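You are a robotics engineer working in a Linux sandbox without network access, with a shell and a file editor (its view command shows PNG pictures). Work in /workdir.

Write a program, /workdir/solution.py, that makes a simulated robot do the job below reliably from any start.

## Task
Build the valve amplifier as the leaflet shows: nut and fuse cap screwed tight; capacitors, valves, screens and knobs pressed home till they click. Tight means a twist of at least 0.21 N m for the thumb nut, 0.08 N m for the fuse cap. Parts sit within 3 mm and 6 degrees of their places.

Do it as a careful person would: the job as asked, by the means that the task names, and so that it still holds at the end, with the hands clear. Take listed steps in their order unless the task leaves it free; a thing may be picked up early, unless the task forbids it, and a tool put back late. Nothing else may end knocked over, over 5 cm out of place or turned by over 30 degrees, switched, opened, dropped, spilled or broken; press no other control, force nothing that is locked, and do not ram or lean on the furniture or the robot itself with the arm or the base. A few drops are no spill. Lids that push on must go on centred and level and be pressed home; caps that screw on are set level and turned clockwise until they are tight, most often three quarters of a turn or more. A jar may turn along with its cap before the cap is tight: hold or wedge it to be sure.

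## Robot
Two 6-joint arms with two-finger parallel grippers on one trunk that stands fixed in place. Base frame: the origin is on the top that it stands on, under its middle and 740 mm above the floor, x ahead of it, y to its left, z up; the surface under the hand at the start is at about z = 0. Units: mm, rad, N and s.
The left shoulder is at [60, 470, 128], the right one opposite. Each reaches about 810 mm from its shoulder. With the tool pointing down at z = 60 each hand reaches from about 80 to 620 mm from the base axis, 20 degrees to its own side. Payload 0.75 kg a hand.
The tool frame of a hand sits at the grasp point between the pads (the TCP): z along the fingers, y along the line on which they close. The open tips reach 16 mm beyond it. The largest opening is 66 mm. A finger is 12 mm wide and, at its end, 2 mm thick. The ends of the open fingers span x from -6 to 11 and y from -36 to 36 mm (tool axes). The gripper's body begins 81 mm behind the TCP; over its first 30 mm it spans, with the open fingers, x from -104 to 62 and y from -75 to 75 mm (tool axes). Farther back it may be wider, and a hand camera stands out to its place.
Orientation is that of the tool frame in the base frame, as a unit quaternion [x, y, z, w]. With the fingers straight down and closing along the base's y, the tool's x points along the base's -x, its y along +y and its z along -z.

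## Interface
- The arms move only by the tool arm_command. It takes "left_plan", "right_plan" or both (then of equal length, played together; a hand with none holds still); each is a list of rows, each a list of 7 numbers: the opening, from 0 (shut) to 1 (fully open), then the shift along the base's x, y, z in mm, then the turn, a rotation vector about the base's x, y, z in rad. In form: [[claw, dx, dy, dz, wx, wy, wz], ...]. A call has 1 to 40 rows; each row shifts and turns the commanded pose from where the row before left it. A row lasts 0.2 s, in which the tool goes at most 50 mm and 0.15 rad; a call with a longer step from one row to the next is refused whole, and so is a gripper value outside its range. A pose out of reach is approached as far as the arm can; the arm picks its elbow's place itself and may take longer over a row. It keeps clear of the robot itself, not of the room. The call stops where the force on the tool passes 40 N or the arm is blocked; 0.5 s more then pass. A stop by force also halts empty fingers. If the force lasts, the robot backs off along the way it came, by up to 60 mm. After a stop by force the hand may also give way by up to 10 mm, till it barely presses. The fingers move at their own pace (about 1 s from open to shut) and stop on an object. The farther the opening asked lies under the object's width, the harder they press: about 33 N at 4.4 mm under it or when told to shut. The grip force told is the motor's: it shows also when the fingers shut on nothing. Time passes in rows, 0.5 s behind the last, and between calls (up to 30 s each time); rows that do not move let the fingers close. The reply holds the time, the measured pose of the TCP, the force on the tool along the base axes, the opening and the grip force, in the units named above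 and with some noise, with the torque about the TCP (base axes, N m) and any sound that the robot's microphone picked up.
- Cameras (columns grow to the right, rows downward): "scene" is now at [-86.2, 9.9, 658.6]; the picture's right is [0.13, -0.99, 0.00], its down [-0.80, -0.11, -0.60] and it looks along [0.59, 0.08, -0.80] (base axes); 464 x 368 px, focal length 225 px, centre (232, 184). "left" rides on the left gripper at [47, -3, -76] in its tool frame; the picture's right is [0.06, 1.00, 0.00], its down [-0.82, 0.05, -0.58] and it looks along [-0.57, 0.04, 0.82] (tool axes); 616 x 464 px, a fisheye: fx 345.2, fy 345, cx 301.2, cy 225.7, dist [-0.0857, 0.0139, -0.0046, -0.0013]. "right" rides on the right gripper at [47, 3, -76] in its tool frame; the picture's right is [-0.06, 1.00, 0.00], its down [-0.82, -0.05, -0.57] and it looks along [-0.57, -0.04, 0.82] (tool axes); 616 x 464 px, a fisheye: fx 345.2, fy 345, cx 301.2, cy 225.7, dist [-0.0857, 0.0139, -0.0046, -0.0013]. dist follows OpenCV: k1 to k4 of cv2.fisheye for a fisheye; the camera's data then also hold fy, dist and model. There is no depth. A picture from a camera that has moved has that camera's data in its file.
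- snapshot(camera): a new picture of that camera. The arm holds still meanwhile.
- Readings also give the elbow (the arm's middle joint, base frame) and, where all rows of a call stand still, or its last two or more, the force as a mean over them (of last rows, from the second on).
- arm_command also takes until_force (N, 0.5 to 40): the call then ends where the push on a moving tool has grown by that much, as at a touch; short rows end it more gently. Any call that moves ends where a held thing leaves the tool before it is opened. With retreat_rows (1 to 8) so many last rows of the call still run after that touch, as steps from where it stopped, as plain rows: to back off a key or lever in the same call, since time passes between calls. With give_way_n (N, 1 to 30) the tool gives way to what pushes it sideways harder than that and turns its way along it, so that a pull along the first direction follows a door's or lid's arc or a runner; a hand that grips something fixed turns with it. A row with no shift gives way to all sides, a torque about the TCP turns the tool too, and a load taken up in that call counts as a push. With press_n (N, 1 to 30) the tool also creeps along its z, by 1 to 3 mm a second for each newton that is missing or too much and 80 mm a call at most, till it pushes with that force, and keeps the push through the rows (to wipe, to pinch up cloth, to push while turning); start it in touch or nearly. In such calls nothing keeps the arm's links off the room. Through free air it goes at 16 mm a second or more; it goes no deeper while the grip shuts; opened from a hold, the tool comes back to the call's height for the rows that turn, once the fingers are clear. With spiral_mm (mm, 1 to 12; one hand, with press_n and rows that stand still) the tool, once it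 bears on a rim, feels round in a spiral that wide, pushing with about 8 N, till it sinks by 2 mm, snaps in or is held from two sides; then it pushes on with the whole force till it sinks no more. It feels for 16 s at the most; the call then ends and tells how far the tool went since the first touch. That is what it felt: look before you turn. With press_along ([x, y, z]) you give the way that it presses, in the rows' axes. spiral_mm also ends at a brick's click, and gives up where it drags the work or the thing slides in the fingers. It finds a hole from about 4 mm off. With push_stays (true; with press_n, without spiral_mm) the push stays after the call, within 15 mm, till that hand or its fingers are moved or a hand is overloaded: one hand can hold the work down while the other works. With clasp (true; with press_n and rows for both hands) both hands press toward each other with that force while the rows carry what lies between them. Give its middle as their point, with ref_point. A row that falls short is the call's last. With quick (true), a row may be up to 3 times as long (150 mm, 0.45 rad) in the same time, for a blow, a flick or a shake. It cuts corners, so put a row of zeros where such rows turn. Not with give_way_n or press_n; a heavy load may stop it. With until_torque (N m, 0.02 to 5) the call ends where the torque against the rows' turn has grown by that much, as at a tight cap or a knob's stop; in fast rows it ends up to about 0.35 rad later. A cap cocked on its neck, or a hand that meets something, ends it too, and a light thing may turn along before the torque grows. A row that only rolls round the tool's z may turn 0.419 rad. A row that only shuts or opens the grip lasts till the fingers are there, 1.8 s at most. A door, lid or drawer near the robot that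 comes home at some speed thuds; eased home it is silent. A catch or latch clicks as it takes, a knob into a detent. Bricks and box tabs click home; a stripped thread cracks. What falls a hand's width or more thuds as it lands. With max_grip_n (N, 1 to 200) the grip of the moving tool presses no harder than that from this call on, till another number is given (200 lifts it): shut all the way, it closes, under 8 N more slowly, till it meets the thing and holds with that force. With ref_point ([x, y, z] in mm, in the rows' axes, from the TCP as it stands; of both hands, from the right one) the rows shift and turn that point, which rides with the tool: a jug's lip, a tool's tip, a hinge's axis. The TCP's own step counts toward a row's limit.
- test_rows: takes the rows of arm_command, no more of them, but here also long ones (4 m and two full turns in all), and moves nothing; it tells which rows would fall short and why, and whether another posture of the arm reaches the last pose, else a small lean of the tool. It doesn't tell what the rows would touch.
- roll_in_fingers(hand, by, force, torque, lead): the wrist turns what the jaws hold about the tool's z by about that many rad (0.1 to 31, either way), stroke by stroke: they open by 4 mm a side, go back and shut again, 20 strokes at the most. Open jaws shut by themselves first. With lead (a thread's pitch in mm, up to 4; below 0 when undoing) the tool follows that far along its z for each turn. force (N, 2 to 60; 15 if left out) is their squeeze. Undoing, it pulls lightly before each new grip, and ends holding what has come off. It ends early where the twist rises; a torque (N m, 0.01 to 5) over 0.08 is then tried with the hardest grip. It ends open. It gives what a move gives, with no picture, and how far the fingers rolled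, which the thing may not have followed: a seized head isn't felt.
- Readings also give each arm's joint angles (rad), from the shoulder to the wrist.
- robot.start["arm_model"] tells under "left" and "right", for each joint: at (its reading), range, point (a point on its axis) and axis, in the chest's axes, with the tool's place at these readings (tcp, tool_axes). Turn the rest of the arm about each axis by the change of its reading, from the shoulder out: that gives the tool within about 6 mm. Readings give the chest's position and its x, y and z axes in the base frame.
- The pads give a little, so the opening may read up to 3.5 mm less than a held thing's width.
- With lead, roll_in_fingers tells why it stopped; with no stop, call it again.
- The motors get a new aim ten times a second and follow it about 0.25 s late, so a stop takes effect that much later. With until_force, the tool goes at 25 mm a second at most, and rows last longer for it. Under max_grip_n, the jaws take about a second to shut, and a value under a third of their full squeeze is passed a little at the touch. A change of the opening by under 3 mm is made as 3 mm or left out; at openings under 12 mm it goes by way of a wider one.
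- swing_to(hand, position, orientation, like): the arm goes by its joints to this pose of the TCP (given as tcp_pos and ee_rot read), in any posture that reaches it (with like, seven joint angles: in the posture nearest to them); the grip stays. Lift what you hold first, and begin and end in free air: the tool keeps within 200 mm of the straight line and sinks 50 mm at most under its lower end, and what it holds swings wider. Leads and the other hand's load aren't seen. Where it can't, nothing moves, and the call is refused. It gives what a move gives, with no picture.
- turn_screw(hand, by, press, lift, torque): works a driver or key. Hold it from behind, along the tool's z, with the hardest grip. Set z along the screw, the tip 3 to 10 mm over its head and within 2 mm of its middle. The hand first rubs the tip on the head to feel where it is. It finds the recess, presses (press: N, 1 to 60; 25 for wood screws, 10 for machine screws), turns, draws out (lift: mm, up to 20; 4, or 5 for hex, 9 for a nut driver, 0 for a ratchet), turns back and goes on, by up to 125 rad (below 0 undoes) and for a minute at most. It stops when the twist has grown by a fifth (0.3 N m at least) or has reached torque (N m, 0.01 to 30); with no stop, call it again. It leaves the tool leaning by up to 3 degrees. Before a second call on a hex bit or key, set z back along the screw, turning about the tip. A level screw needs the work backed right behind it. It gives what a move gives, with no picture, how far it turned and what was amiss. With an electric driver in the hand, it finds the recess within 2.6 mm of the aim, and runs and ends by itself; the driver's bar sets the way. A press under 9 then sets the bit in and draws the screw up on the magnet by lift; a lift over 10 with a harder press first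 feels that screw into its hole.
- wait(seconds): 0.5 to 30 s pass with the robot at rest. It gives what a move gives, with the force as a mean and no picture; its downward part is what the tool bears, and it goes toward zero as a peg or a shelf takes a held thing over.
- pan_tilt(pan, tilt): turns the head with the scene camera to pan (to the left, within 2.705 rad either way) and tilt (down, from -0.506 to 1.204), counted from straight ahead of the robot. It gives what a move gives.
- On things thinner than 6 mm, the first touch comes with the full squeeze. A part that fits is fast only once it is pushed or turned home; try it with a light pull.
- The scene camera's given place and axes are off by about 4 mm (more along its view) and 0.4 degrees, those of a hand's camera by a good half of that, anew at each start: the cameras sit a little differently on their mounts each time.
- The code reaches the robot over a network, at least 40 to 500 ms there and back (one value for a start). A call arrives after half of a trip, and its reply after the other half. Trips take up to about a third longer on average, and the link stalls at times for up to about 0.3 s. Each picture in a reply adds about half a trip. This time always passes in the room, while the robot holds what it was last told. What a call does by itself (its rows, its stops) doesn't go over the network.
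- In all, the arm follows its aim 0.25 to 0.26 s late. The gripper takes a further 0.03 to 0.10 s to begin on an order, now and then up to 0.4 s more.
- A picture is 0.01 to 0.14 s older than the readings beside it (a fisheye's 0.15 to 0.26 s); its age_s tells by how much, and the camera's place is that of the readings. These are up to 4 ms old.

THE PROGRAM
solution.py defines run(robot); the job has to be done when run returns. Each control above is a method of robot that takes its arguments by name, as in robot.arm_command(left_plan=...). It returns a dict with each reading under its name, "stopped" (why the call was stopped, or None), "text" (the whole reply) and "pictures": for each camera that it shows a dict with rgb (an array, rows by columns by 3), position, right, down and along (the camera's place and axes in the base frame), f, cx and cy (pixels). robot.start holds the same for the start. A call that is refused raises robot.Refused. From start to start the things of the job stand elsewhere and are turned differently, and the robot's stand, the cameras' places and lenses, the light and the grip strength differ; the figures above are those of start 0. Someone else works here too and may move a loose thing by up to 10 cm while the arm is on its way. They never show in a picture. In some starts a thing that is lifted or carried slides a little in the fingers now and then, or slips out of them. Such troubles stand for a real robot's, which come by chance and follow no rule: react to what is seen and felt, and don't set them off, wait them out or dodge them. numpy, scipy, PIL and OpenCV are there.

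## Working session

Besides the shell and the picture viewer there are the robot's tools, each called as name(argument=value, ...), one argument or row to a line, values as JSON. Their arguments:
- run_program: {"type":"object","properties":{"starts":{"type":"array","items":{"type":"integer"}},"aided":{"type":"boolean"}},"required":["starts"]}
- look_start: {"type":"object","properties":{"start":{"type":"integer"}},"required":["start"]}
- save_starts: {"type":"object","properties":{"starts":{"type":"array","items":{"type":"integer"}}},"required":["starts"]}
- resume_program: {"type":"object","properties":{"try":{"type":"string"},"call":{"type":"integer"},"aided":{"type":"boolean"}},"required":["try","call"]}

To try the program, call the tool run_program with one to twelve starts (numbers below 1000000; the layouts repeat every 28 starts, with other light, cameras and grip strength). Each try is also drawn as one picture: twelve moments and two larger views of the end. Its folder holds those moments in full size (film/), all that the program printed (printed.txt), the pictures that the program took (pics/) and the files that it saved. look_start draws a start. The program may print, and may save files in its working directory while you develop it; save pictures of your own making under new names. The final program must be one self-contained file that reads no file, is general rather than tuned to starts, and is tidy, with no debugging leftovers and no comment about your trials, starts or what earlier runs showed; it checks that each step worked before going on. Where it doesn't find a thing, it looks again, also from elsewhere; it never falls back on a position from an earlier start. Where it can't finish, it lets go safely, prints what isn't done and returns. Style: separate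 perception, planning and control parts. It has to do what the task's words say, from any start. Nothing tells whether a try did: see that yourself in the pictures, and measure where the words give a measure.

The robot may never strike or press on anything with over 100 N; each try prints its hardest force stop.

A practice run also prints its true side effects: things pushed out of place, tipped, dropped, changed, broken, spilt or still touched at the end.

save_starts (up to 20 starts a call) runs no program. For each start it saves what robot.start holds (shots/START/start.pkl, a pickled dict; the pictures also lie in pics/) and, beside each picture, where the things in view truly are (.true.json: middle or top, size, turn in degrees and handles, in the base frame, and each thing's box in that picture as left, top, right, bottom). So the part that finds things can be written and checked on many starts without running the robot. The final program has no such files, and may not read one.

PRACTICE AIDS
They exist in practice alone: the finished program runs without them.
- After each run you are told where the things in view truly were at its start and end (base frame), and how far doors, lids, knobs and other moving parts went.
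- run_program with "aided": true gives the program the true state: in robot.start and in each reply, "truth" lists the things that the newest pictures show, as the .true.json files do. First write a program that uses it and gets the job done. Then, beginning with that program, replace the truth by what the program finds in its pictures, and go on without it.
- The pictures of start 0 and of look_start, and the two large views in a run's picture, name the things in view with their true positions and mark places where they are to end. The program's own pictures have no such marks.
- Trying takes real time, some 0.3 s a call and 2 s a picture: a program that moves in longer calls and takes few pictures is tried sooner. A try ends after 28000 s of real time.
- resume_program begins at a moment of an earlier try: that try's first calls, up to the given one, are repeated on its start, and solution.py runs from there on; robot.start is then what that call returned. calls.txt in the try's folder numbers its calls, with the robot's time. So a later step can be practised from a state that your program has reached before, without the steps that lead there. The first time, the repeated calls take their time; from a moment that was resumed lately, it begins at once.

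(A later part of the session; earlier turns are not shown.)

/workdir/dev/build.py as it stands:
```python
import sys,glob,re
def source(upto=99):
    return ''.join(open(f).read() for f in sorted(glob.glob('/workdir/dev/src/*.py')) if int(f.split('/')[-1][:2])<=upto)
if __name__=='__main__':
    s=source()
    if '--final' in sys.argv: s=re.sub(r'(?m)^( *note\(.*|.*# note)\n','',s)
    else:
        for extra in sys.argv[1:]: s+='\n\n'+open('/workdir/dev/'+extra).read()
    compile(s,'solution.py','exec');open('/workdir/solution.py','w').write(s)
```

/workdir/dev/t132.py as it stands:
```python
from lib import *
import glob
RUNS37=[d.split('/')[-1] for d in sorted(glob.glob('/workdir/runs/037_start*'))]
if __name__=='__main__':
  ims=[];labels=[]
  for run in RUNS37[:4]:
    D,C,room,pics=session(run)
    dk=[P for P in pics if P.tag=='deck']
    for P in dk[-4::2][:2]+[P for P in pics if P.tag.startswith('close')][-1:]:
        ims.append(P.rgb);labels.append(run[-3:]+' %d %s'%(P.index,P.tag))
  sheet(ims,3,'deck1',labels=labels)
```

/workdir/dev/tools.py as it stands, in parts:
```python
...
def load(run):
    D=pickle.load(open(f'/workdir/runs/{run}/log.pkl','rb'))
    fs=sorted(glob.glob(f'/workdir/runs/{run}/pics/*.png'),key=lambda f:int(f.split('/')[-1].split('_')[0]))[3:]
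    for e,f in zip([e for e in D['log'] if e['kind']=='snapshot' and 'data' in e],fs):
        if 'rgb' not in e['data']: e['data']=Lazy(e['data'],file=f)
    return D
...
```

View /workdir/v/s.png

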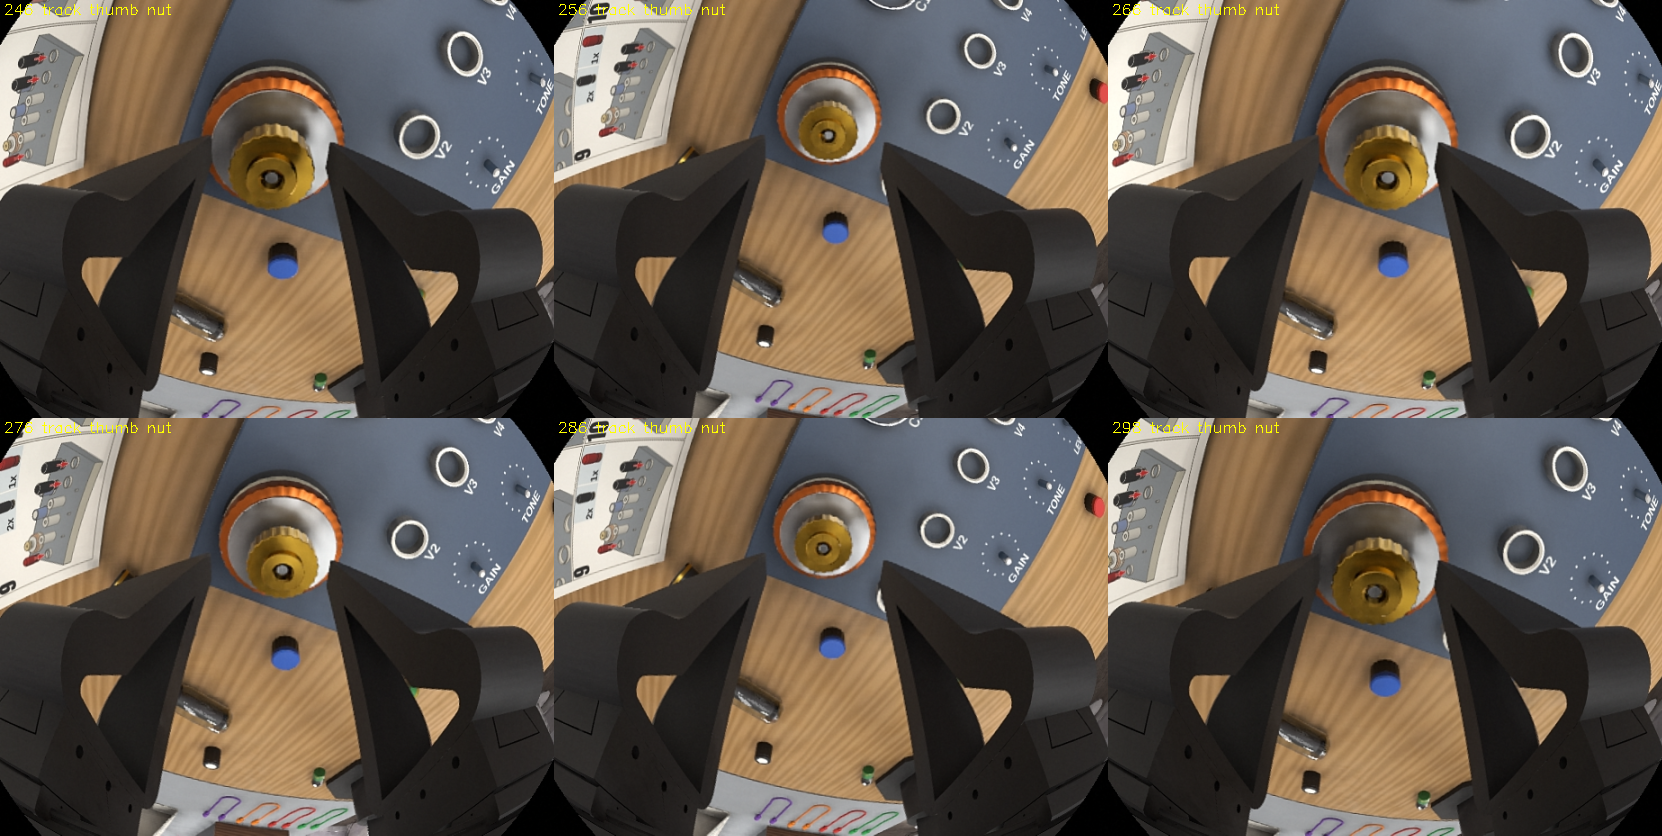

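```bash
cd /workdir/dev; cat src/26_parts.py src/27_edges.py
```

```text
# =====================================================================================================
# Perception: the parts
# =====================================================================================================

def tones(picture):
    """Each pixel's warmth, greenness and lightness."""
    r, g, b = np.moveaxis(np.log(picture.smooth), -1, 0)
    return np.dstack([r - b, g - (r + b) / 2, g])


def against_wood(picture):
    """Each pixel's tones, counted from those of the wood around it."""
    values = tones(picture)
    small = values[::8, ::8]
    wood = (np.abs(small[..., 0] - 0.7) < 0.35) & (np.abs(small[..., 1] - 0.06) < 0.15) & (small[..., 2] > 3.7)
    wood &= picture.blocked[::8, ::8] == 0
    usual = np.median(small[wood], 0) if wood.sum() > 25 else np.array([0.65, 0.05, 4.8])
    wood &= np.abs(small[..., 0] - usual[0] + 0.3 * np.maximum(small[..., 2] - usual[2], 0)) < 0.17
    sums = cv2.GaussianBlur(np.dstack([(small - usual) * wood[..., None], wood]).astype(np.float32), (0, 0), 4)
    local = (usual + sums[..., :3] / (sums[..., 3:] + 0.03)).astype(np.float32)
    return values - cv2.resize(local, values.shape[1::-1])


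@lru_cache(maxsize=1)
def looks_of(picture):
    """For each look, an image that runs from -1 (unlike it) to 1 (like it); 0 where the view is blocked."""
    warm, green, light = np.moveaxis(against_wood(picture), -1, 0)
    bright = np.clip(light, 0, 1)
    looks = np.zeros((GLASS + 1,) + warm.shape, np.float32)

    def define(look, *margins):
        looks[look] = np.clip(np.min(margins, 0), -1, 1) * (picture.blocked == 0)

    define(WARM, (warm + light + 0.72) * 2.5)
    define(WOOD, (0.17 - np.abs(warm)) * 10, (0.08 - np.abs(green)) * 20, (light + 0.8) * 4)
    define(BLUE, (-0.255 - green - 0.15 * warm + 0.5 * np.clip(-0.9 - warm, 0, 0.3)) * 9, (-0.4 - warm) * 4)
    define(GREEN, (green - 0.15) * 7, (-0.05 - warm) * 4)
    define(RED, (-0.17 - green) * 7, (warm + 0.3) * 4)
    define(GREENISH, (green - 0.03) * 9)
    define(REDDISH, (-0.04 - green) * 9)
    define(ORANGE, (warm - 0.25 + 0.6 * bright) * 3.5, (0.17 - green) * 12, (green + 0.15) * 10)
    define(YELLOW, (green + 0.08 * np.clip(warm, 0, 1) - 0.13 + 0.1 * bright) * 9, (warm + 0.8 * bright + 0.05) * 4)
    define(GREY, (-0.23 - warm) * 5, (light + 1.5 * np.minimum(warm + 0.55, 0) + 0.33) * 4, (0.08 - green) * 12,
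           (green + 0.17) * 15)
    define(BRASS, (light - 0.25) * 4, (-0.1 - warm) * 5, np.minimum((green + 0.08) * 15, 0.6))
    define(BAND, np.maximum((green - 0.035) * 14, -0.2), np.maximum((warm + 0.35) * 4, -0.2))
    define(LIT, (light + 0.6) * 2.5)
    define(SHADE, (-0.35 - light) * 2.5)
    define(SMOKY, (-0.2 - warm) * 6, (warm + 0.74) * 8, (0.1 - green) * 12, (green + 0.19) * 15,
           1.1 - 2.5 * np.clip(light, 0, 0.6))
    define(DARK, (-0.66 - light - 0.8 * warm) * 3, (warm - light + 0.27) * 4, (0.1 - green) * 10, (green + 0.17) * 15)
    define(SILVER, (-0.3 - warm) * 5, (warm + 1.0) * 6, (0.1 - green) * 12, (green + 0.2) * 15)
    define(SMOKY, np.maximum(looks[SMOKY], looks[DARK]))
    define(BRASS, np.maximum(looks[BRASS], looks[YELLOW]))
    define(MIRROR, -np.maximum(np.maximum(looks[BLUE], 0.5 * looks[DARK]), 0))
    return looks


def cast(kind, feet, axes, eye, rays, grown=0.0):
    """For each pose (foot, axis) of a part and each ray, the look that the ray meets; -1 where it passes by."""
    offsets, axes, rays = (np.asarray(v, np.float32) for v in (eye - feet, axes, rays))
    start, climb_rate = (offsets * axes).sum(1)[:, None], axes @ rays.T
    climb_rate[np.abs(climb_rate) < 1e-5] = 1e-5
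    a = np.maximum(1 - climb_rate ** 2, 1e-6)
    b = offsets @ rays.T - climb_rate * start
    spare = b * b - a * ((offsets ** 2).sum(1)[:, None] - start ** 2)
    nearest, met = np.full(a.shape, np.inf, np.float32), np.full(a.shape, -1, np.int8)
    for low, high, radius, look in kind.guise(axes[0, 2] > 0.7)[1]:
        root = np.sqrt(np.maximum(spare + a * (radius + grown) ** 2, 0))
        ends = (low - grown - start) / climb_rate, (high + grown - start) / climb_rate
        wall, face = (-b - root) / a, np.minimum(*ends)
        enter = np.maximum(wall, face)
        hit = (enter < np.minimum((root - b) / a, np.maximum(*ends))) & (enter < nearest)
        if look == GLASS:
            met[hit & (met < 0)] = GLASS
            continue
        if look == METAL:
            outward = offsets[:, 2:] + enter * rays[:, 2] - (start + enter * climb_rate) * axes[:, 2:]
            upward = rays[:, 2] + 2 * np.where(wall > face, root * outward / radius ** 2, -climb_rate * axes[:, 2:])
            look = np.where(upward > 0.05, GREY, MIRROR)
        nearest, met = np.where(hit, enter, nearest), np.where(hit, look, met).astype(np.int8)
    return met


def off_robot(points):
    """Which points lie beside the robot's own feet."""
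    return np.all([np.hypot(points[..., 0] - x, points[..., 1] - y) > radius for x, y, radius, _ in ROBOT_POSTS], 0)


class Patch:
    """The rays of a picture through a ball, with the looks that they show; the robot's dark feet count for nothing."""

    def __init__(self, picture, middle, radius, count, looks):
        self.eye = picture.eye
        across, up = square_to(unit(middle - self.eye))
        index = np.arange(count) + 0.5
        distance = np.linalg.norm(middle - self.eye)
        widest = radius * distance / math.sqrt(max(distance ** 2 - radius ** 2, 0.3 * distance ** 2))
        reach, angles = widest * np.sqrt(index / count), 2.39996 * index
        points = middle + (reach * np.cos(angles))[:, None] * across + (reach * np.sin(angles))[:, None] * up
        self.rays = unit(points - self.eye)
        pixels = picture.project(points)
        self.free = (sample(picture.blocked, pixels, 1) == 0) & off_robot(picture.on_level(pixels, 10.0))
        self.looks = np.array([sample(image, pixels) for image in looks] + [np.zeros(count)]) * self.free

    def scores(self, kind, feet, axes):
        met = cast(kind, feet, axes, self.eye, self.rays)
        return (self.looks[met, np.arange(len(self.rays))] * np.where(met == BAND, 3, 1)).sum(1)

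    def judge(self, kind, foot, axis):
        """How well a part at this pose fits (1 at best), and how much of it is in view."""
        met, grown = (cast(kind, foot[None], axis[None], self.eye, self.rays, size)[0] for size in (0, 1.5))
        around = (cast(kind, foot[None], axis[None], self.eye, self.rays, 6)[0] >= 0) & (grown < 0) & self.free
        values = self.looks[met, np.arange(len(met))]
        groups = [values[(met == look) & self.free] for look in range(BLUE, MIRROR)]
        weights = np.sqrt([len(group) for group in groups])
        if not weights.any() or not around.any():
            return 0.0, 0.0
        inside = sum(weight * group.mean() for weight, group in zip(weights, groups) if weight) / weights.sum()
        spill = (self.looks[kind.guise(axis[2] > 0.7)[0], around] > 0).mean()
        fit = inside + values[met >= MIRROR].sum() / (met >= 0).sum() - 1.5 * spill
        return float(fit), float(self.free[met >= 0].mean())


def resting(kind, state, guesses, level=0.0):
    """Feet and axes for rows of (x, y, heading) of a part's middle."""
    if state == LYING:
        axes = np.c_[np.cos(guesses[:, 2]), np.sin(guesses[:, 2]), np.zeros(len(guesses))]
    else:
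        axes = np.tile(UP if state == STANDING else -UP, (len(guesses), 1))
    height = level + (kind.radius if state == LYING else kind.height / 2)
    return np.c_[guesses[:, :2], np.full(len(guesses), height)] - axes * kind.height / 2, axes


def fit_resting(picture, kind, state, middle, heading_guess, doubt, level=0.0, rays=500):
    """Fits a part that rests on a level, near a guess of its middle and of its heading (None: any)."""
    size = math.hypot(kind.radius, kind.height / 2)
    turn = 0.0 if state != LYING else doubt / 40
    headings = np.linspace(0, 2 * math.pi, 400) if heading_guess is None else heading_guess + math.pi * np.arange(120)
    guesses = np.random.default_rng(0).normal(size=(len(headings), 3)) * [doubt, doubt, turn] / 2
    guesses += np.c_[np.tile(middle[:2], (len(headings), 1)), headings]
    middle = np.r_[middle[:2], level + (kind.radius if state == LYING else kind.height / 2)]
    for count, spread in ((400, doubt / 3), (rays, doubt / 16 + 0.4)):
        patch = Patch(picture, middle, size + 3 * spread + 6, count, looks_of(picture))
        best, value = climb(lambda g: patch.scores(kind, *resting(kind, state, g, level)), guesses,
                            np.array([spread, spread, spread / 25]), 3, 60)
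        guesses, middle[:2] = best[None], best[:2]
    feet, axes = resting(kind, state, np.array([best, best + [0, 0, math.pi]]), level)
    lead = np.subtract(*patch.scores(kind, feet, axes))
    index = int(lead < 0)
    part = Part(kind, feet[index], axes[index], *patch.judge(kind, feet[index], axes[index]), abs(lead) / max(value, 1))
    if kind is FUSE_STAND:
        part.fit = min(part.fit, rim_contrast(picture, part))
    return part


def rim_contrast(picture, stand):
    """How clearly the wooden stand's top is lighter than what lies around it."""
    ring = np.array([heading(angle) for angle in np.arange(24) * math.pi / 12])
    inner, outer = (stand.foot + UP * STAND_TOP + (stand.kind.radius + step) * ring for step in (-2, 2))
    top, around = (sample(picture.smooth, picture.project(points), 1) for points in (inner, outer))
    contrast = np.log(top / around)
    free = picture.sees(inner) & picture.sees(outer)
    return float(np.clip(10 * contrast[free, 0], -1, 1).mean()) if free.sum() > 8 else 0.0


def way_round_by_ends(picture, tube):
    """Evidence that a lying capacitor or screen points as its axis says: its metal top mirrors the wood."""
    for sign in (1, -1):
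        end = tube.middle + sign * tube.axis * tube.kind.height / 2
        facing = sign * tube.axis @ unit(picture.eye - end)
        points = end + np.array([y * np.cross(UP, tube.axis) + z * UP for y in (-9, -7, 7, 9) for z in (-3, 0, 3)])
        if facing > 0.25:
            seen = sample(looks_of(picture)[WARM], picture.project(points)).mean()
            return sign * seen * min(4 * (facing - 0.25), 1) * min(250 / np.linalg.norm(picture.eye - end), 1)
    return 0.0


def seeds(picture, look, room):
    """Pixels in the middle of patches of a look that lie on the wood, with each patch's half width in mm."""
    looks = looks_of(picture)
    image = cv2.GaussianBlur(np.maximum(looks[look], 0), (0, 0), 1.5)
    depth = cv2.distanceTransform((image > 0.2).astype(np.uint8), cv2.DIST_L2, 3) + image
    rows, columns = np.nonzero((depth >= cv2.dilate(depth, np.ones((21, 21)))) & (image > 0.3))
    order = np.argsort(-depth[rows, columns])
    pixels = np.c_[columns, rows][order].astype(float)
    spots = picture.on_level(pixels, 15.0)
    distance = np.linalg.norm(spots - picture.eye, axis=1)
    ring = spots[:, None] + 50 * np.array([heading(a) for a in np.arange(16) * math.pi / 8])
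    wood = sample(looks[WOOD], picture.project(ring)) * (room.from_furniture(ring) > 10)
    good = (wood.sum(1) > 0.5) & (distance < 450) & room.in_work_area(spots) & ~room.hidden(picture.eye, spots)
    return zip(pixels[good], (depth[rows, columns][order] * distance / picture.focal[0])[good])


def ways_to_rest(kind):
    return (STANDING, LYING) if kind in EITHER_WAY_UP else (STANDING, LYING, UPSIDE_DOWN)


def find_loose(picture, room, kinds, any_state=False):
    """Every part of these kinds that the picture seems to show on the table."""
    finds = []
    guises = [(kind, state, *kind.guise(state == STANDING)) for kind in kinds
              for state in (ways_to_rest(kind) if any_state else (kind.usually,))]
    for look in sorted({key for _, _, key, _ in guises}, key=lambda look: (look == GREY, look)):
        for pixel, half_width in seeds(picture, look, room):
            ray = picture.rays(pixel)[None]
            if any(f.fit > 0.4 and cast(f.kind, f.foot[None], f.axis[None], picture.eye, ray, 2)[0, 0] >= 0
                   for f in finds):
                continue
            for kind, state, _, pieces in (guise for guise in guises if guise[2] == look):
                size = max(radius for *_, radius, shown in pieces if shown in (look, METAL, DARK, BRASS))
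                if not 0.3 * size < half_width < 1.35 * size + 2 + (state != LYING) * size * kind.height / 150:
                    continue
                start = picture.on_level(pixel, kind.radius if state == LYING else 0.85 * kind.height)
                find = fit_resting(picture, kind, state, start, None if state == LYING else 0.0,
                                   8 + kind.height / 3 if state == LYING else 4 + size / 2)
                clear = room.from_furniture(find.core * [1, 1, 0] + UP * 15).min() > kind.radius - 3
                if find.fit > 0.15 and find.view > 0.6 and clear:
                    finds.append(find)
    return finds


def overlap(a, b):
    """How deep two parts would lie in each other."""
    apart = np.linalg.norm((a.core[:, None] - b.core)[..., :2], axis=-1).min()
    return a.kind.radius + b.kind.radius - apart


def refit(picture, part, doubt, rays=500):
    """A part fitted anew in a picture, as round as it was, with what the picture tells for that way round."""
    seen = fit_resting(picture, part.kind, part.state, part.middle, part.heading, doubt, part.level, rays)
    seen = seen if seen.axis @ part.axis >= 0 else seen.reversed()
    if seen.state == LYING and seen.kind in TUBES:
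        seen.way_round = way_round_by_ends(picture, seen) * (seen.fit > 0.2)
    elif seen.state == LYING:
        seen.way_round = 5 * seen.way_round * max(seen.fit, 0)
    return seen


def seen_close(picture, part):
    """A part fitted anew in a close picture, and turned end for end if that fits better."""
    seen = refit(picture, part, 8, 2000)
    if part.state == LYING:
        seen.way_round = 2 * seen.way_round + min(part.way_round, 1)
        return seen if seen.way_round >= 0 else seen.reversed()
    if part.kind.usually == LYING or part.kind is DISC:
        other = refit(picture, part.reversed(), 8, 2000)
        return other if other.fit > seen.fit + 0.05 * (part.kind is DISC) else seen
    return seen


def averaged(find, fits, eyes):
    """One pose from a find's fits in several pictures; it fits the worse the less they agree."""
    weights = np.array([(f.view * 250 / max(np.linalg.norm(f.middle - eye), 200)) ** 3 for f, eye in zip(fits, eyes)])
    support = np.array([f.fit for f in fits]) * weights
    if not (support > 0).any():
        return Part(find.kind, find.foot, find.axis)
    trust = np.maximum(support, 0) ** 2
    axis, middle = unit(trust @ [f.axis for f in fits]), trust @ [f.middle for f in fits] / trust.sum()
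    scatter = np.array([np.linalg.norm(f.middle - middle) + 20 * np.linalg.norm(np.cross(f.axis, axis)) for f in fits])
    fit = np.minimum(support, support / (1 + (scatter / 8) ** 4)).sum() / (weights.sum() + 0.3)
    way_round = [f.way_round for f in fits] @ (np.ones(len(fits)) if find.kind in TUBES else weights)
    part = Part(find.kind, middle - axis * find.kind.height / 2, axis, fit, 1.0, way_round)
    return part if way_round >= 0 else part.reversed()


def take_stock(pictures, room, wanted, known=(), any_state=False):
    """The best finds in the pictures for the wanted numbers of each kind, apart from the known parts."""
    candidates = []
    for find in sorted((f for p in pictures for f in find_loose(p, room, wanted, any_state)), key=lambda f: -f.fit):
        alike = [c for c in candidates if c.kind is find.kind and c.state == find.state]
        if not any(np.linalg.norm(c.middle - find.middle) < 10 for c in alike):
            candidates.append(find)
    fits, eyes = {find: [] for find in candidates}, {find: [] for find in candidates}
    for picture in pictures:
        for find in candidates:
            hidden = room.hidden(picture.eye, find.foot + np.linspace(0, find.kind.height, 5)[:, None] * find.axis)
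            if np.linalg.norm(find.middle - picture.eye) < 480 and picture.sees(find.middle[None])[0] and not hidden[2]:
                seen = refit(picture, find, 6)
                seen.view *= 1 - hidden.mean()
                fits[find].append(seen)
                eyes[find].append(picture.eye)
    chosen = []
    for find in sorted((averaged(c, fits[c], eyes[c]) for c in candidates), key=lambda f: -f.fit):
        lacking = sum(c.kind is find.kind for c in chosen) < wanted[find.kind]
        if lacking and find.fit > 0.15 and all(overlap(find, other) < 8 for other in (*chosen, *known)):
            chosen.append(find)
    return chosen


def bare_cells(picture, cells):
    """Which cells of the table the picture shows as bare wood."""
    rays = cells - picture.eye
    distance = np.linalg.norm(rays, axis=-1)
    wood = sample(cv2.blur(looks_of(picture)[WOOD], (3, 3)), picture.project(cells))
    return (wood > 0.1) & (distance < 650) & (rays[..., 2] < -0.35 * distance)


# =====================================================================================================
# Perception: a part's exact pose, from its edges in a close picture
# =====================================================================================================

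@lru_cache(maxsize=2)
def edge_field(picture, blur):
    """At each pixel, the doubled angle of the edge there as a vector that is the longer the sharper the edge is."""
    image = cv2.GaussianBlur(np.log(picture.rgb + np.float32(12)), (0, 0), blur)
    dx, dy = (cv2.Sobel(image, -1, *order, scale=blur / 8) for order in ((1, 0), (0, 1)))
    doubled = np.dstack([(dy * dy - dx * dx).sum(-1), -2 * (dx * dy).sum(-1)])
    return doubled / (np.linalg.norm(doubled, axis=-1, keepdims=True) + 0.001) ** 0.75


def outline(kind, eye):
    """Points on the edges that an eye sees of a part, and the edges' directions, all in the part's frame."""
    points, along = [], []
    for height, radius in kind.rims:
        angles = np.linspace(0, 2 * math.pi, 16 + int(2 * radius), endpoint=False)
        ring = np.c_[np.cos(angles), np.sin(angles), 0 * angles]
        points.append(radius * ring + UP * height)
        along.append(np.cross(UP, ring))
    for low, high, radius in kind.walls:
        heights = np.arange(low + 1, high, 2.5)[:, None]
        for side in (-1, 1) * int(np.hypot(*eye[:2]) > 1.5 * radius):
            angle = math.atan2(eye[1], eye[0]) + side * math.acos(radius / np.hypot(*eye[:2]))
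            points.append(radius * heading(angle) + UP * heights)
            along.append(UP + 0 * heights)
    if kind.upright:
        centre = UP * (kind.height - kind.radius)
        sight, share = unit(eye - centre), kind.radius / np.linalg.norm(eye - centre)
        ring = np.array([heading(angle) for angle in np.arange(48) * math.pi / 24]) @ [*square_to(sight), sight]
        dome = kind.radius * (share * sight + math.sqrt(1 - share ** 2) * ring)
        points.append(centre + dome[dome[:, 2] > 0])
        along.append(np.cross(sight, ring)[dome[:, 2] > 0])
    points, along = np.concatenate(points), np.concatenate(along)
    rays = points + unit(eye - points) * np.arange(1, 60, 1.0)[:, None, None]
    radii, heights = np.hypot(rays[..., 0], rays[..., 1]), rays[..., 2]
    hidden = np.any([(radii < radius - 0.3) & (low + 0.2 < heights) & (heights < high - 0.2)
                     for low, high, radius in kind.walls], (0, 1))
    return points[~hidden], along[~hidden]


def fit_edges(picture, kind, frame, motions, pivot, bound=np.inf):
    """A part's frame, moved till its edges lie on those of the picture.

    The rows of motions are the usual shifts and turns about the pivot; much larger ones need clear evidence, and none
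    is more than `bound` times as large.
    """
    def moved(guesses):
        steps = guesses @ motions
        turns = Rotation.from_rotvec(steps[:, 3:]).as_matrix()
        return turns @ frame[:3, :3], pivot + steps[:, :3] + turns @ (frame[:3, 3] - pivot)

    reach = np.abs(motions[:, :3]).sum(1) + np.abs(motions[:, 3:]).sum(1) * kind.height / 2
    pixel = np.linalg.norm(pivot - picture.eye) / picture.focal[0]
    best, random = np.zeros(len(motions)), np.random.default_rng(0)
    wide, narrow = np.linspace(0, 5, 2000)[:, None], np.ones((200, 1)) * np.minimum(2 * pixel / reach, 1)
    for blur, spread in ((2.0, wide), (1.0, narrow)):
        here = pose(*(value[0] for value in moved(best[None])))
        points, along = outline(kind, carry(inverse(here), picture.eye))
        pixels = picture.project(carry(here, points))
        x, y = unit(picture.project(carry(here, points + 0.1 * along)) - pixels).T
        doubled, edges = np.c_[x * x - y * y, 2 * x * y], edge_field(picture, blur)

        def score(guesses):
            rots, feet = moved(guesses)
            seen = sample(edges, picture.project(points @ np.swapaxes(rots, 1, 2) + feet[:, None]))
            prior = 0.035 * np.log1p((guesses ** 2).sum(1) / 3) + np.maximum(np.abs(guesses).max(1) - bound, 0)
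            return (seen * doubled).sum(-1).mean(1) - prior

        guesses = best + random.normal(size=(len(spread), len(best))) * spread
        best, _ = climb(score, guesses, np.minimum(blur * pixel / reach, 1.5), 4, 150)
    return pose(*(value[0] for value in moved(best[None])))


def fit_held(picture, tool, kind, held):
    """Where a part truly sits in the fingers, which may have let it slide or swing a little.

    Glass shows faint edges, which tell little of how deep it sits. The thin fuse has too few to be followed far, and
    they hardly tell its tilt where the camera looks along it.
    """
    across, along, swing, bound = (0.5, 0.3, 0.008, np.inf) if kind.upright else (0.7, 1.2, 0.008, np.inf)
    if kind is FUSE:
        across, along, swing, bound = 0.5, 0.6, 0.025 if held[0, 2] < 0.26 else 0.004, 3
    motions = np.diag([across, 0.2, along, 0, swing, 0])[[0, 1, 2, 4]] @ np.kron(np.eye(2), tool[:3, :3].T)
    frame = fit_edges(picture, kind, tool @ held, motions, carry(tool, PAD), bound)
    note('in hand', step_between(held, inverse(tool) @ frame) * [1, 1, 1, 57.3, 57.3, 57.3])
    return inverse(tool) @ frame


def holder_is_empty(picture, mouth):
    """Whether the fuse holder's mouth, at this frame, shows black inside its rim."""
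    ring = np.array([heading(angle) for angle in np.arange(12) * math.pi / 6])
    inside, rim = (np.percentile(sample(picture.smooth[..., 1], picture.project(carry(mouth, radius * ring))), rank)
                   for radius, rank in ((1.8, 70), (5.5, 40)))
    note('mouth', float(inside / rim))
    return inside < 0.6 * rim
```

```bash
cd /workdir/dev; cat src/32_moves.py; grep -n "EITHER_WAY_UP\|TUBES" src/*
```

```text
# =====================================================================================================
# Planning: grips, and the way of a part to its seat
# =====================================================================================================

# For each kind: the width that the fingers meet, the height of their tips from above, and the height of a slanted grip.
HOLDS = {TRANSFORMER: (58, 6, 15), DISC: (21.6, 4.8, 8), NUT: (28, 3.5, 7), FUSE: (6.3, 20, 25), FUSE_CAP: (22, 9, 15),
         CAPACITOR: (30, 20, 28), SCREEN: (29, 25, 31), GREEN_VALVE: (20, 19, 30), RED_VALVE: (26, 29, 38),
         BLACK_VALVE: (31, 40, 47), RED_KNOB: (23, 7, 11), BLUE_KNOB: (23, 7, 11), YELLOW_KNOB: (23, 7, 11)}
UPRIGHT_SLANTS, REACHING_SLANTS = (0, 10, -10, 20, -20, 28, -28), (35, 42)
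RAISING_SLANTS = (36, 43, 50, -48, -55, -61)
RELAYING_SLANTS = (75, -75, 90, -90, 105, -105, 116, -116, 128, -128, 142, -142)
FLANGE_SLANTS, TOPPLING_TILT = (124, -135, 150, -150, 180), math.radians(73)
SPINS = np.array([pose(rotation(UP * angle)) for angle in np.arange(48) * math.pi / 24])


class Grip:
    """How a part sits in the fingers: they close across its axis, and slant by so many degrees from it."""

    def __init__(self, kind, slant):
        self.kind, self.slant = kind, slant
        self.width, tips, height = HOLDS[kind]
        turn = hand_turn(0, math.radians(slant))
        place = -turn @ (PAD * [kind not in (NUT, FUSE_CAP), 1, 1])
        corners = place + TIP * turn[:, 2] + TIP_EDGES[:, None] * turn[:, 0]
        if slant in UPRIGHT_SLANTS + REACHING_SLANTS:
            place[2] += tips - corners[:, 2].min()
        elif kind is DISC and abs(slant) > 90:
            self.width = 2 * kind.radius
            place[2] += kind.height - 2 - corners[:, 2].max()
        else:
            beyond = max((np.sign(slant) * corners[:, 0]).max() - kind.radius + 2.5, 0)
            place += [-np.sign(slant) * beyond, 0, height]
        self.tool = pose(turn, place)

    @property
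    def load(self):
        """Balls in the tool frame that fill the part."""
        kind = self.kind
        heights = np.linspace(0.3 * min(kind.radius, kind.height), kind.height - 0.3 * min(kind.radius, kind.height), 4)
        if kind.height > 1.5 * kind.radius:
            centres, radius = heights[:, None] * UP, kind.radius
        else:
            radius = kind.height / 2 + 1
            centres = (kind.radius - radius + 2) * SPINS[::6, :3, 0] + UP * kind.height / 2
        return np.c_[carry(inverse(self.tool), centres), np.full(len(centres), radius)]


def lowest_tip(tool):
    """The height of the lowest corner of the fingertips."""
    return tool[2, 3] + TIP * tool[2, 2] + (TIP_EDGES * tool[2, 0]).min()


def payload(part):
    """What the fingers take of a find."""
    return Part(FUSE, part.foot + UP * FUSE_IN_STAND, UP) if part.kind is FUSE_STAND else part


def aligned(tool, held, foot, axis):
    """The pose near that of the tool which puts the part held in it on this foot and axis."""
    frame = tool @ held
    return nudged(frame, np.r_[foot - frame[:3, 3], turn_between(frame[:3, 2], axis)]) @ inverse(held)


def free_roll(room, arm, tool):
    """The angles of the last joint between which the hand can roll from this pose: back first, then forth."""
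    angles = np.arange(-60, 61) * 0.1
    tools = tool @ np.array([pose(rotation(UP * angle)) for angle in angles])
    spin = arm.solve(tool)[5] - arm.sign * angles
    free = (room.least_clearance(tools, BODY_BALLS, room.cylinders()) > 10) & (np.abs(spin) < 2.75)
    return spin[60 - np.argmin(np.r_[free[59::-1], False])], spin[60 + np.argmin(np.r_[free[61:], False])]


@dataclass
class Stance:
    """Where a hand stands to take or leave a part, and how far it opens there."""

    tool: np.ndarray
    opening: float


@dataclass
class Move:
    """One carry of a part, to its seat or to a stop on the table."""

    side: str
    grip: Grip
    take: Stance
    leave: Stance
    stop: Part
    cost: float


class MovePlanner:
    """Finds the safest chain of carries from a part's place to its seat, with stops to change the grip or the hand."""

    HOVER, STOP_COST = 50.0, 14.0

    def __init__(self, room, part, seat, shunned, favoured=None):
        """Grips (side, slant) that have failed are shunned; the hand that has just looked at the part is favoured."""
        self.room, self.seat, self.shunned, self.favoured = room, seat, shunned, favoured
        self.part = payload(part)
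        self.fitting_slants = (0,) if seat.way == SCREW else UPRIGHT_SLANTS + REACHING_SLANTS * (seat.kind is FUSE)
        self.cylinders = room.cylinders(without=part)

    def finger_costs(self, tools, grip):
        """For each tool pose, the cost and size of the opening that best keeps the fingers off the neighbours."""
        openings, costs = np.minimum(grip.width + np.array([16, 10, 6]), MAX_GAP), []
        for opening, extra in zip(openings, (0, 1, 3)):
            things, table = self.room.clearances(tools, hand_balls(opening)[:2 * len(FINGER_BALLS)], self.cylinders)
            near, low = things.min(-1), table.min(-1)
            cost = extra + 0.5 * np.maximum(4 - near, 0) ** 2 + 6 * np.maximum(1 - low, 0)
            costs.append(np.where((near > -3) & (low > -2.2), cost, np.inf))
        return np.min(costs, 0), openings[np.argmin(costs, 0)]

    def view_costs(self, tools):
        """Costs for the hand's camera looking out over the chassis's edge and not across its deck."""
        seen = carry(inverse(self.room.calibration.chassis), tools[:, :3, 3] - 90 * tools[:, :3, 0])
        return np.clip((np.abs(seen[:, :2]) - DECK_HALF).max(1) / 12, 0, 4)

    def rate(self, arm, grip, frames, rise, in_the_open=False, at_seat=False):
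        """For each frame of the part, the cost of the best stance, its tool pose and its opening."""
        tools = frames[:, None] @ SPINS[::4 if in_the_open else 1] @ grip.tool
        roll = np.abs(tools[..., 2, 1])
        usable = (tools[..., 2, 2] < (-0.55 if grip.slant > 0 else -0.45)) & (roll < (0.01 if in_the_open else 0.51))
        ease = np.full(usable.shape, -1.0)
        ease[usable] = np.minimum(arm.ease(tools[usable]), arm.ease(shifted(tools[usable], UP * rise)) + 0.05)
        usable = ease > (0 if in_the_open else -0.1)
        costs, openings = np.full(usable.shape, np.inf), np.full(usable.shape, min(grip.width + 24, MAX_GAP), float)
        if usable.any():
            q, chosen, ease, roll = arm.solve(tools[usable]), tools[usable], ease[usable], roll[usable]
            centres, radii = ball_centres(chosen, BODY_BALLS), BODY_BALLS[:, 3]
            raised = centres + UP * rise * np.array([0.5, 1.0])[:, None, None, None]
            body = np.minimum(self.room.least_clearance(chosen, BODY_BALLS, self.cylinders),
                              (self.room.from_furniture(raised) - radii).min((0, 2)))
            from_shoulder = (np.linalg.norm((centres - arm.shoulder)[..., :2], axis=-1) - radii).min(-1)
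            cramped = 0.04 * np.maximum(22 - body, 0) ** 2 + 12 * np.maximum(7 - body, 0)
            costs[usable] = (np.where(body > 1, cramped, np.inf) + 0.02 * np.maximum(136 - from_shoulder, 0) ** 2
                             + 25 * np.maximum(0.25 - ease, 0) + 300 * np.maximum(-ease, 0) + 40 * roll ** 2 + 5 * roll
                             + np.abs(q) @ [0, 0, 0, 0.5, 0, 0.4] + 4 * np.maximum(0.8 - q[:, 4], 0))
            if not in_the_open:
                extra, openings[usable] = self.finger_costs(chosen, grip)
                costs[usable] += extra + at_seat * self.view_costs(chosen)
        best = np.arange(len(frames)), costs.argmin(1)
        return costs[best], tools[best], openings[best]

    def stops(self, count, tilt=0.0):
        """Poses of the part, with its axis so far from upright, at free places of the table, and a cost for each.

        The best lie near its way, with room around them, and not near the table's edge.
        """
        spots = self.room.cells[::8, ::8].reshape(-1, 3)
        from_edge = spots[:, 0] - self.room.TABLE_FRONT
        usable = self.room.in_work_area(spots) & (from_edge > 50)
        spots, exposed = spots[usable], np.maximum(145 - from_edge[usable], 0)
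        kind, sine, cosine = self.part.kind, math.sin(tilt), math.cos(tilt)
        free = self.room.distances(spots + UP * 10, self.cylinders) - max(kind.radius, sine * kind.height / 2)
        target = self.seat.frame(self.room.calibration.chassis, 0)[:3, 3]
        detour = np.linalg.norm(spots - self.part.middle, axis=1) + np.linalg.norm(spots - target, axis=1)
        order = np.argsort(detour + 6 * np.maximum(60 - free, 0))
        order = order[free[order] > 22][:count]
        extras = 0.004 * detour[order] + 0.1 * np.maximum(50 - free[order], 0) + 0.08 * exposed[order]
        axes = sine * SPINS[::6 if sine > 0.1 else len(SPINS), :3, 0] + cosine * UP
        middles = spots[order] + UP * (sine * kind.radius + abs(cosine) * kind.height / 2)
        return ([Part(kind, middle - axis * kind.height / 2, axis) for middle in middles for axis in axes],
                np.repeat(extras, len(axes)))

    def search(self, slants, stops, extras):
        """The first carry of the cheapest chain over these stops, or None."""
        start, end = self.part.frame, self.seat.frame(self.room.calibration.chassis, self.seat.home)
        between = np.array([stop.frame for stop in stops]).reshape(-1, 4, 4)
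        holds, rated = [(side, Grip(self.part.kind, slant)) for side in SIDES for slant in slants], []
        for side, grip in holds:
            arm = self.room.calibration.arms[side]
            here = self.rate(arm, grip, start[None], self.HOVER + 15 * bool(self.part.seat))
            there = self.rate(arm, grip, end[None], self.seat.clear - self.seat.home + 15, at_seat=True)
            here[0][0] += 12 * self.shunned.count((side, grip.slant)) + 4 * (self.favoured not in (side, None))
            there[0][0] += 0.004 * grip.slant ** 2 + 0.25 * abs(grip.slant)
            if grip.slant not in self.fitting_slants:
                there[0][0] = np.inf
            rated.append([np.concatenate(v) for v in zip(here, there, self.rate(arm, grip, between, self.HOVER, True))])
        costs = np.array([cost for cost, _, _ in rated])
        to_go = np.r_[np.inf, 0.0, np.full(len(stops), np.inf)]
        topples = [stop.topples for stop in stops]
        for _ in range(3):
            onward = (costs + to_go).min(1)
            to_go[2:] = np.where(topples, 0, (costs[:, 2:] + onward[:, None]).min(0)) + self.STOP_COST + extras
        if self.part.astray:
            to_go[1] = np.inf
        totals = costs[:, :1] + costs + to_go
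        hold, node = np.unravel_index(totals.argmin(), totals.shape)
        if not np.isfinite(totals[hold, node]):
            return None
        take, leave = (Stance(rated[hold][1][i], rated[hold][2][i]) for i in (0, node))
        return Move(*holds[hold], take, leave, stops[node - 2] if node > 1 else None, totals[hold, node])

    def plan(self):
        """The next carry, or None if no hand gets at the part.

        A disc that lies on its back is taken by its flange, tipped past its edge and left to fall on its face.
        """
        if self.part.kind is DISC and self.part.axis[2] < 0:
            (tipped, a), (flat, b) = self.stops(30, TOPPLING_TILT), self.stops(40, math.pi)
            return self.search(FLANGE_SLANTS, tipped + flat, np.r_[a, b])
        best = self.search(self.fitting_slants, [], np.zeros(0))
        if (best is None or best.cost > 1.5 * self.STOP_COST) and self.part.kind is not FUSE:
            best = self.search(UPRIGHT_SLANTS + RAISING_SLANTS, *self.stops(90))
        if best is None or best.cost > 3.5 * self.STOP_COST:
            (standing, a), (lying, b) = self.stops(40), self.stops(25, math.pi / 2)
            wider = self.search(UPRIGHT_SLANTS + RAISING_SLANTS + RELAYING_SLANTS, standing + lying, np.r_[a, b])
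            best = min(filter(None, (best, wider)), key=lambda move: move.cost, default=None)
        return best

    def refuge(self, move):
        """A free place on the table where the part can be left with the grip of this carry, and the stance there."""
        if move.stop and self.part.astray:
            return move.stop, move.leave
        stops, extras = self.stops(90)
        frames = np.array([stop.frame for stop in stops]).reshape(-1, 4, 4)
        costs, tools, openings = self.rate(self.room.calibration.arms[move.side], move.grip, frames, self.HOVER, True)
        if not np.isfinite(costs).any():
            return self.part, move.take
        best = (costs + extras).argmin()
        return stops[best], Stance(tools[best], openings[best])
src/06_parts.py:73:TUBES, EITHER_WAY_UP = (CAPACITOR, SCREEN), (TRANSFORMER, NUT, FUSE)
src/26_parts.py:198:    return (STANDING, LYING) if kind in EITHER_WAY_UP else (STANDING, LYING, UPSIDE_DOWN)
src/26_parts.py:235:    if seen.state == LYING and seen.kind in TUBES:
src/26_parts.py:264:    way_round = [f.way_round for f in fits] @ (np.ones(len(fits)) if find.kind in TUBES else weights)
src/30_room.py:235:    if part.state == LYING and part.kind in TUBES:
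```

```bash
cd /workdir/dev; cat lib.py; cat t134.py | head -40; cat > t142.py <<'E'
from lib import *
import glob,os,pickle
from tools import load
out=[]
for f in sorted(glob.glob('/workdir/runs/0[23]*/log.pkl')):
    run=f.split('/')[-2]
    if run<'025': continue
    try: D=pickle.load(open(f,'rb'))
    except Exception as e: continue
    for i,e in enumerate(D['log']):
        if e['kind']=='snapshot' and 'place' in e and e.get('tag','').startswith('look'):
            for t in e.get('truth',[]):
                if t[0]=='thumb nut' and len(t)>2 and t[2] is not None:
                    d=np.linalg.norm(np.array(t[1])-e['place'][:3,3])
                    if d<260 and t[1][2]<70 and (e['tag']=='look thumb nut' or t[2]>20): out.append((run,i+1,t[1],t[2],round(d)))
for o in out: print(o)
E
OMP_NUM_THREADS=1 python3 t142.py
```

```text
import build,pickle,json,time,sys
exec(compile(build.source(),'lib_src','exec'))
def note(*a,**k): pass
_Picture=Picture
def Picture(data,place=None,balance=1.0):
    p=_Picture(data,balance)
    if place is not None: p.place=place
    return p
from tools import sheet,load,snaps
np.set_printoptions(precision=2,suppress=True,linewidth=170)
def truth(s):
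    seen={}
    for c in ['scene','left','right']:
        for t in json.load(open(f'/workdir/shots/{s%28}/pics/000_{c}.true.json'))['things']: seen[(t['name'],tuple(t['centre']))]=t
    return list(seen.values())
def given(d):
    u,_,vt=np.linalg.svd(np.array([d['right'],d['down'],d['along']]).T);return pose(u@vt,d['position'])
def session(run):
    D=load(run);C=Calibration();C.__dict__.update({k:v for k,v in D['cal'].items() if k!='arms'})
    room=Room(C,D['leaflet'],D.get('wall',2000));pics=[]
    for i,e in enumerate(D['log']):
        if 'joints' in e:
            T=C.tool(e['side'],e['joints']);P=Picture(e['data'],T@C.mount(e['side']),e.get('balance',1.0));P.block_fingers(T,e['gap']);P.taken=e['side'],e['joints'],e['gap'];P.tag=e['tag'];P.index=i+1;P.tool=T;pics.append(P)
    return D,C,room,pics
RUNS=['008_start0','008_start12','008_start25']+['009_start%d'%s for s in (1,15,22,9,18,23,27,2,19,7)]
NAMES={'ring transformer':TRANSFORMER,'clamp disc':DISC,'fuse':FUSE_STAND,'thumb nut':NUT,'blue capacitor':CAPACITOR,'red rectifier valve':RED_VALVE,'large black valve':BLACK_VALVE,'small green valve':GREEN_VALVE,'valve screen':SCREEN,'red knob':RED_KNOB,'blue knob':BLUE_KNOB,'yellow knob':YELLOW_KNOB,'fuse cap':FUSE_CAP}
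def true_parts(s): return [(NAMES[t['name']],np.array(t['centre'],float)) for t in truth(s) if t['name'] in NAMES]
from t132 import *
import re
KINDS={k.name:k for k in (*KIT,FUSE,EMPTY_STAND)}
TRUE=dict(NAMES,fuse=FUSE)
def draw(P,part,half=45):
    im=cv2.resize(P.rgb,None,fx=2,fy=2,interpolation=cv2.INTER_CUBIC)
    pts,_=outline(part.kind,carry(inverse(part.frame),P.eye))
    for x,y in P.project(carry(part.frame,pts))*2+.5: cv2.circle(im,(int(x),int(y)),1,(0,255,0),-1)
    x,y=P.project(part.foot)*2+.5;cv2.circle(im,(int(x),int(y)),3,(255,0,255),-1)
    c=P.project(part.middle)*2;s=int(2*half*P.focal[0]/np.linalg.norm(P.eye-part.middle))
    return cv2.resize(cv2.getRectSubPix(im,(2*s,2*s),tuple(map(float,c))),(200,200),interpolation=cv2.INTER_AREA)
def cases(run):
    D,C,room,pics=session(run);names=[]
    for P in pics:
        if P.tag.startswith('close') and P.tag not in names: names.append(P.tag)
    for tag in names:
        ps=[P for P in pics if P.tag==tag];kind=KINDS[tag[6:]];e=D['log'][ps[-1].index-1]
        blobs=[(n,f) for x in D['log'][ps[-1].index:] if 'parts' in x for n,f,a in x['parts'] if n=='blob']
        before=sum(n=='blob' for n,f,a in e['parts']);later=[x for x in D['log'][ps[-1].index:] if 'parts' in x][0]
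        f=[f for n,f,a in later['parts'] if n=='blob'][before];c=f+UP*math.hypot(kind.radius,kind.height/2)*.8
        ts=[t for t in e.get('truth',[]) if TRUE.get(t[0]) is kind and np.linalg.norm(np.array(t[1])-c)<5]
        room.parts=[Part(KINDS[n],f,a) for n,f,a in e['parts'] if n!='blob'];room.filled=[s for s in STEPS if s.name in e['filled']]
        decks=[P for P in pics if P.tag=='deck' and P.index>ps[-1].index][:4]
        yield room,kind,ps[-2:],decks,c,(ts[0] if ts else None)
if __name__=='__main__':
  k=int(sys.argv[1]);ims=[];labels=[]
  for run in RUNS37[k::2]:
    for room,kind,ps,decks,c,t in cases(run):
        if c[2]<35: continue
        t0=time.time();deck_looks.cache_clear();part=fit_fallen(ps,room,kind,c+[4,-3,0],12 if t else 25)
        tilt=math.degrees(math.acos(part.axis[2]))
        print(run[-3:],kind.name,'fit %.2f'%part.fit,'err',part.middle-c if t else '-','tilt %.0f'%tilt,t and t[2],'level %.1f'%part.level,'%.0fs'%(time.time()-t0),flush=True)
        t0=time.time();f=find_fallen(decks,room,kind);print('      search',[('%.2f'%p.fit,p.middle-part.middle,'%.0f deg'%math.degrees(math.acos(np.clip(p.axis@part.axis,-1,1)))) for p in f],'%.0fs'%(time.time()-t0),flush=True)
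        ims+=[draw(P,part) for P in ps];labels+=[run[-3:]+' '+kind.name[-12:]]*len(ps)
  sheet(ims,8,'deck3_%d'%k,labels=labels)
('025_start364', 95, [416.0, -222.0, 7.0], 0, 183)
('025_start364', 109, [180.0, -56.0, 7.0], 0, 191)
('025_start367', 90, [458.0, -306.0, 7.0], 0, 185)
('025_start367', 104, [136.0, 59.0, 7.0], 0, 186)
('025_start369', 96, [226.0, -127.0, 7.0], 0, 178)
('025_start369', 110, [138.0, -61.0, 7.0], 0, 187)
('025_start373', 99, [437.0, -277.0, 7.0], 0, 184)
('025_start373', 113, [60.0, -96.0, 7.0], 0, 190)
('025_start373', 130, [84.0, -99.0, 14.0], 90, 183)
('025_start373', 132, [84.0, -99.0, 14.0], 90, 191)
('025_start373', 134, [84.0, -99.0, 14.0], 90, 182)
('025_start373', 148, [61.0, -94.0, 7.0], 0, 187)
('025_start374', 105, [660.0, -237.0, 7.0], 0, 195)
('025_start374', 121, [101.0, -97.0, 7.0], 0, 191)
('025_start376', 110, [347.0, -245.0, 7.0], 0, 182)
('025_start376', 124, [185.0, -58.0, 7.0], 0, 192)
('025_start379', 92, [182.0, -314.0, 7.0], 0, 177)
('025_start379', 106, [217.0, 61.0, 7.0], 0, 182)
('025_start380', 97, [417.0, -253.0, 7.0], 0, 187)
('025_start380', 113, [144.0, -60.0, 7.0], 0, 188)
('025_start384', 94, [507.0, -406.0, 7.0], 0, 188)
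('025_start384', 108, [92.0, -62.0, 7.0], 0, 188)
('025_start386', 134, [431.0, -316.0, 7.0], 0, 181)
('025_start386', 148, [137.0, -57.0, 7.0], 0, 194)
('025_start389', 94, [444.0, -155.0, 7.0], 0, 195)
('025_start389', 108, [180.0, -60.0, 7.0], 0, 190)
('025_start391', 110, [331.0, 2.0, 7.0], 0, 185)
('026_start392', 99, [416.0, -222.0, 7.0], 0, 187)
('026_start392', 114, [179.0, -61.0, 7.0], 0, 191)
('026_start396', 99, [375.0, -226.0, 7.0], 0, 183)
('026_start396', 113, [179.0, 100.0, 7.0], 0, 187)
('026_start397', 101, [226.0, -127.0, 7.0], 0, 190)
('026_start397', 115, [180.0, 20.0, 7.0], 0, 186)
('026_start398', 108, [136.0, -356.0, 7.0], 0, 187)
('026_start398', 122, [150.0, 136.0, 7.0], 0, 189)
('026_start401', 112, [437.0, -277.0, 7.0], 0, 190)
('026_start401', 126, [265.0, -58.0, 7.0], 0, 188)
('026_start402', 95, [660.0, -237.0, 7.0], 0, 201)
('026_start402', 110, [96.0, -96.0, 7.0], 0, 191)
('026_start403', 102, [213.0, -71.0, 7.0], 0, 194)
('026_start404', 114, [347.0, -245.0, 7.0], 0, 183)
('026_start404', 128, [303.0, 18.0, 7.0], 0, 186)
('026_start407', 99, [182.0, -314.0, 7.0], 0, 185)
('026_start407', 113, [218.0, 62.0, 7.0], 0, 185)
('026_start414', 97, [431.0, -316.0, 7.0], 0, 184)
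('026_start414', 111, [139.0, -59.0, 7.0], 0, 187)
('026_start418', 97, [146.0, -159.0, 7.0], 0, 184)
('026_start418', 111, [141.0, -99.0, 7.0], 0, 192)
('026_start419', 100, [331.0, 2.0, 7.0], 0, 191)
('036_start392', 93, [416.0, -222.0, 7.0], 0, 182)
('036_start392', 108, [179.0, -59.0, 7.0], 0, 192)
('036_start392', 118, [138.0, -96.0, 7.0], 0, 193)
('036_start392', 120, [138.0, -96.0, 7.0], 0, 228)
('036_start392', 128, [138.0, -96.0, 7.0], 0, 191)
('036_start397', 112, [226.0, -127.0, 7.0], 0, 193)
('036_start397', 126, [180.0, 19.0, 7.0], 0, 184)
('036_start398', 100, [136.0, -356.0, 7.0], 0, 189)
('036_start398', 114, [150.0, 137.0, 7.0], 0, 188)
('036_start403', 108, [213.0, -71.0, 7.0], 0, 192)
('036_start414', 96, [431.0, -316.0, 7.0], 0, 186)
('036_start414', 110, [138.0, -58.0, 7.0], 0, 186)
('036_start418', 105, [146.0, -159.0, 7.0], 0, 180)
('036_start418', 121, [128.0, -155.0, 7.0], 0, 194)
('036_start418', 135, [378.0, 224.0, 7.0], 0, 178)
('036_start419', 100, [331.0, 2.0, 7.0], 0, 188)
('036_start434', 107, [335.0, -237.0, 7.0], 0, 187)
('036_start434', 121, [176.0, -19.0, 7.0], 0, 185)
('038_start396', 187, [375.0, -226.0, 7.0], 0, 182)
('038_start396', 206, [272.0, 86.0, 47.0], 180, 190)
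('038_start396', 208, [272.0, 86.0, 47.0], 180, 192)
('038_start396', 222, [178.0, 104.0, 7.0], 180, 181)
('038_start403', 197, [213.0, -71.0, 7.0], 0, 191)
('038_start403', 216, [296.0, 156.0, 47.0], 0, 190)
('038_start403', 218, [296.0, 156.0, 47.0], 0, 193)
('038_start403', 232, [343.0, 300.0, 7.0], 0, 183)
('038_start414', 148, [431.0, -316.0, 7.0], 0, 184)
('038_start414', 167, [334.0, -116.0, 47.0], 180, 198)
('038_start414', 169, [334.0, -116.0, 47.0], 180, 199)
('038_start434', 157, [335.0, -237.0, 7.0], 0, 199)
('038_start434', 244, [342.0, -43.0, 56.0], 0, 192)
('038_start434', 246, [342.0, -43.0, 56.0], 0, 194)
('038_start434', 249, [342.0, -43.0, 56.0], 0, 191)
('038_start434', 251, [342.0, -43.0, 56.0], 0, 192)
('038_start434', 254, [342.0, -43.0, 56.0], 0, 202)
('038_start434', 256, [342.0, -43.0, 56.0], 0, 192)
('038_start434', 298, [342.0, -43.0, 56.0], 0, 202)
('038_start434', 300, [342.0, -43.0, 56.0], 0, 193)
('038_start434', 306, [342.0, -43.0, 56.0], 0, 202)
('038_start434', 308, [342.0, -43.0, 56.0], 0, 194)
('038_start434', 324, [137.0, 183.0, 14.0], 90, 177)
```

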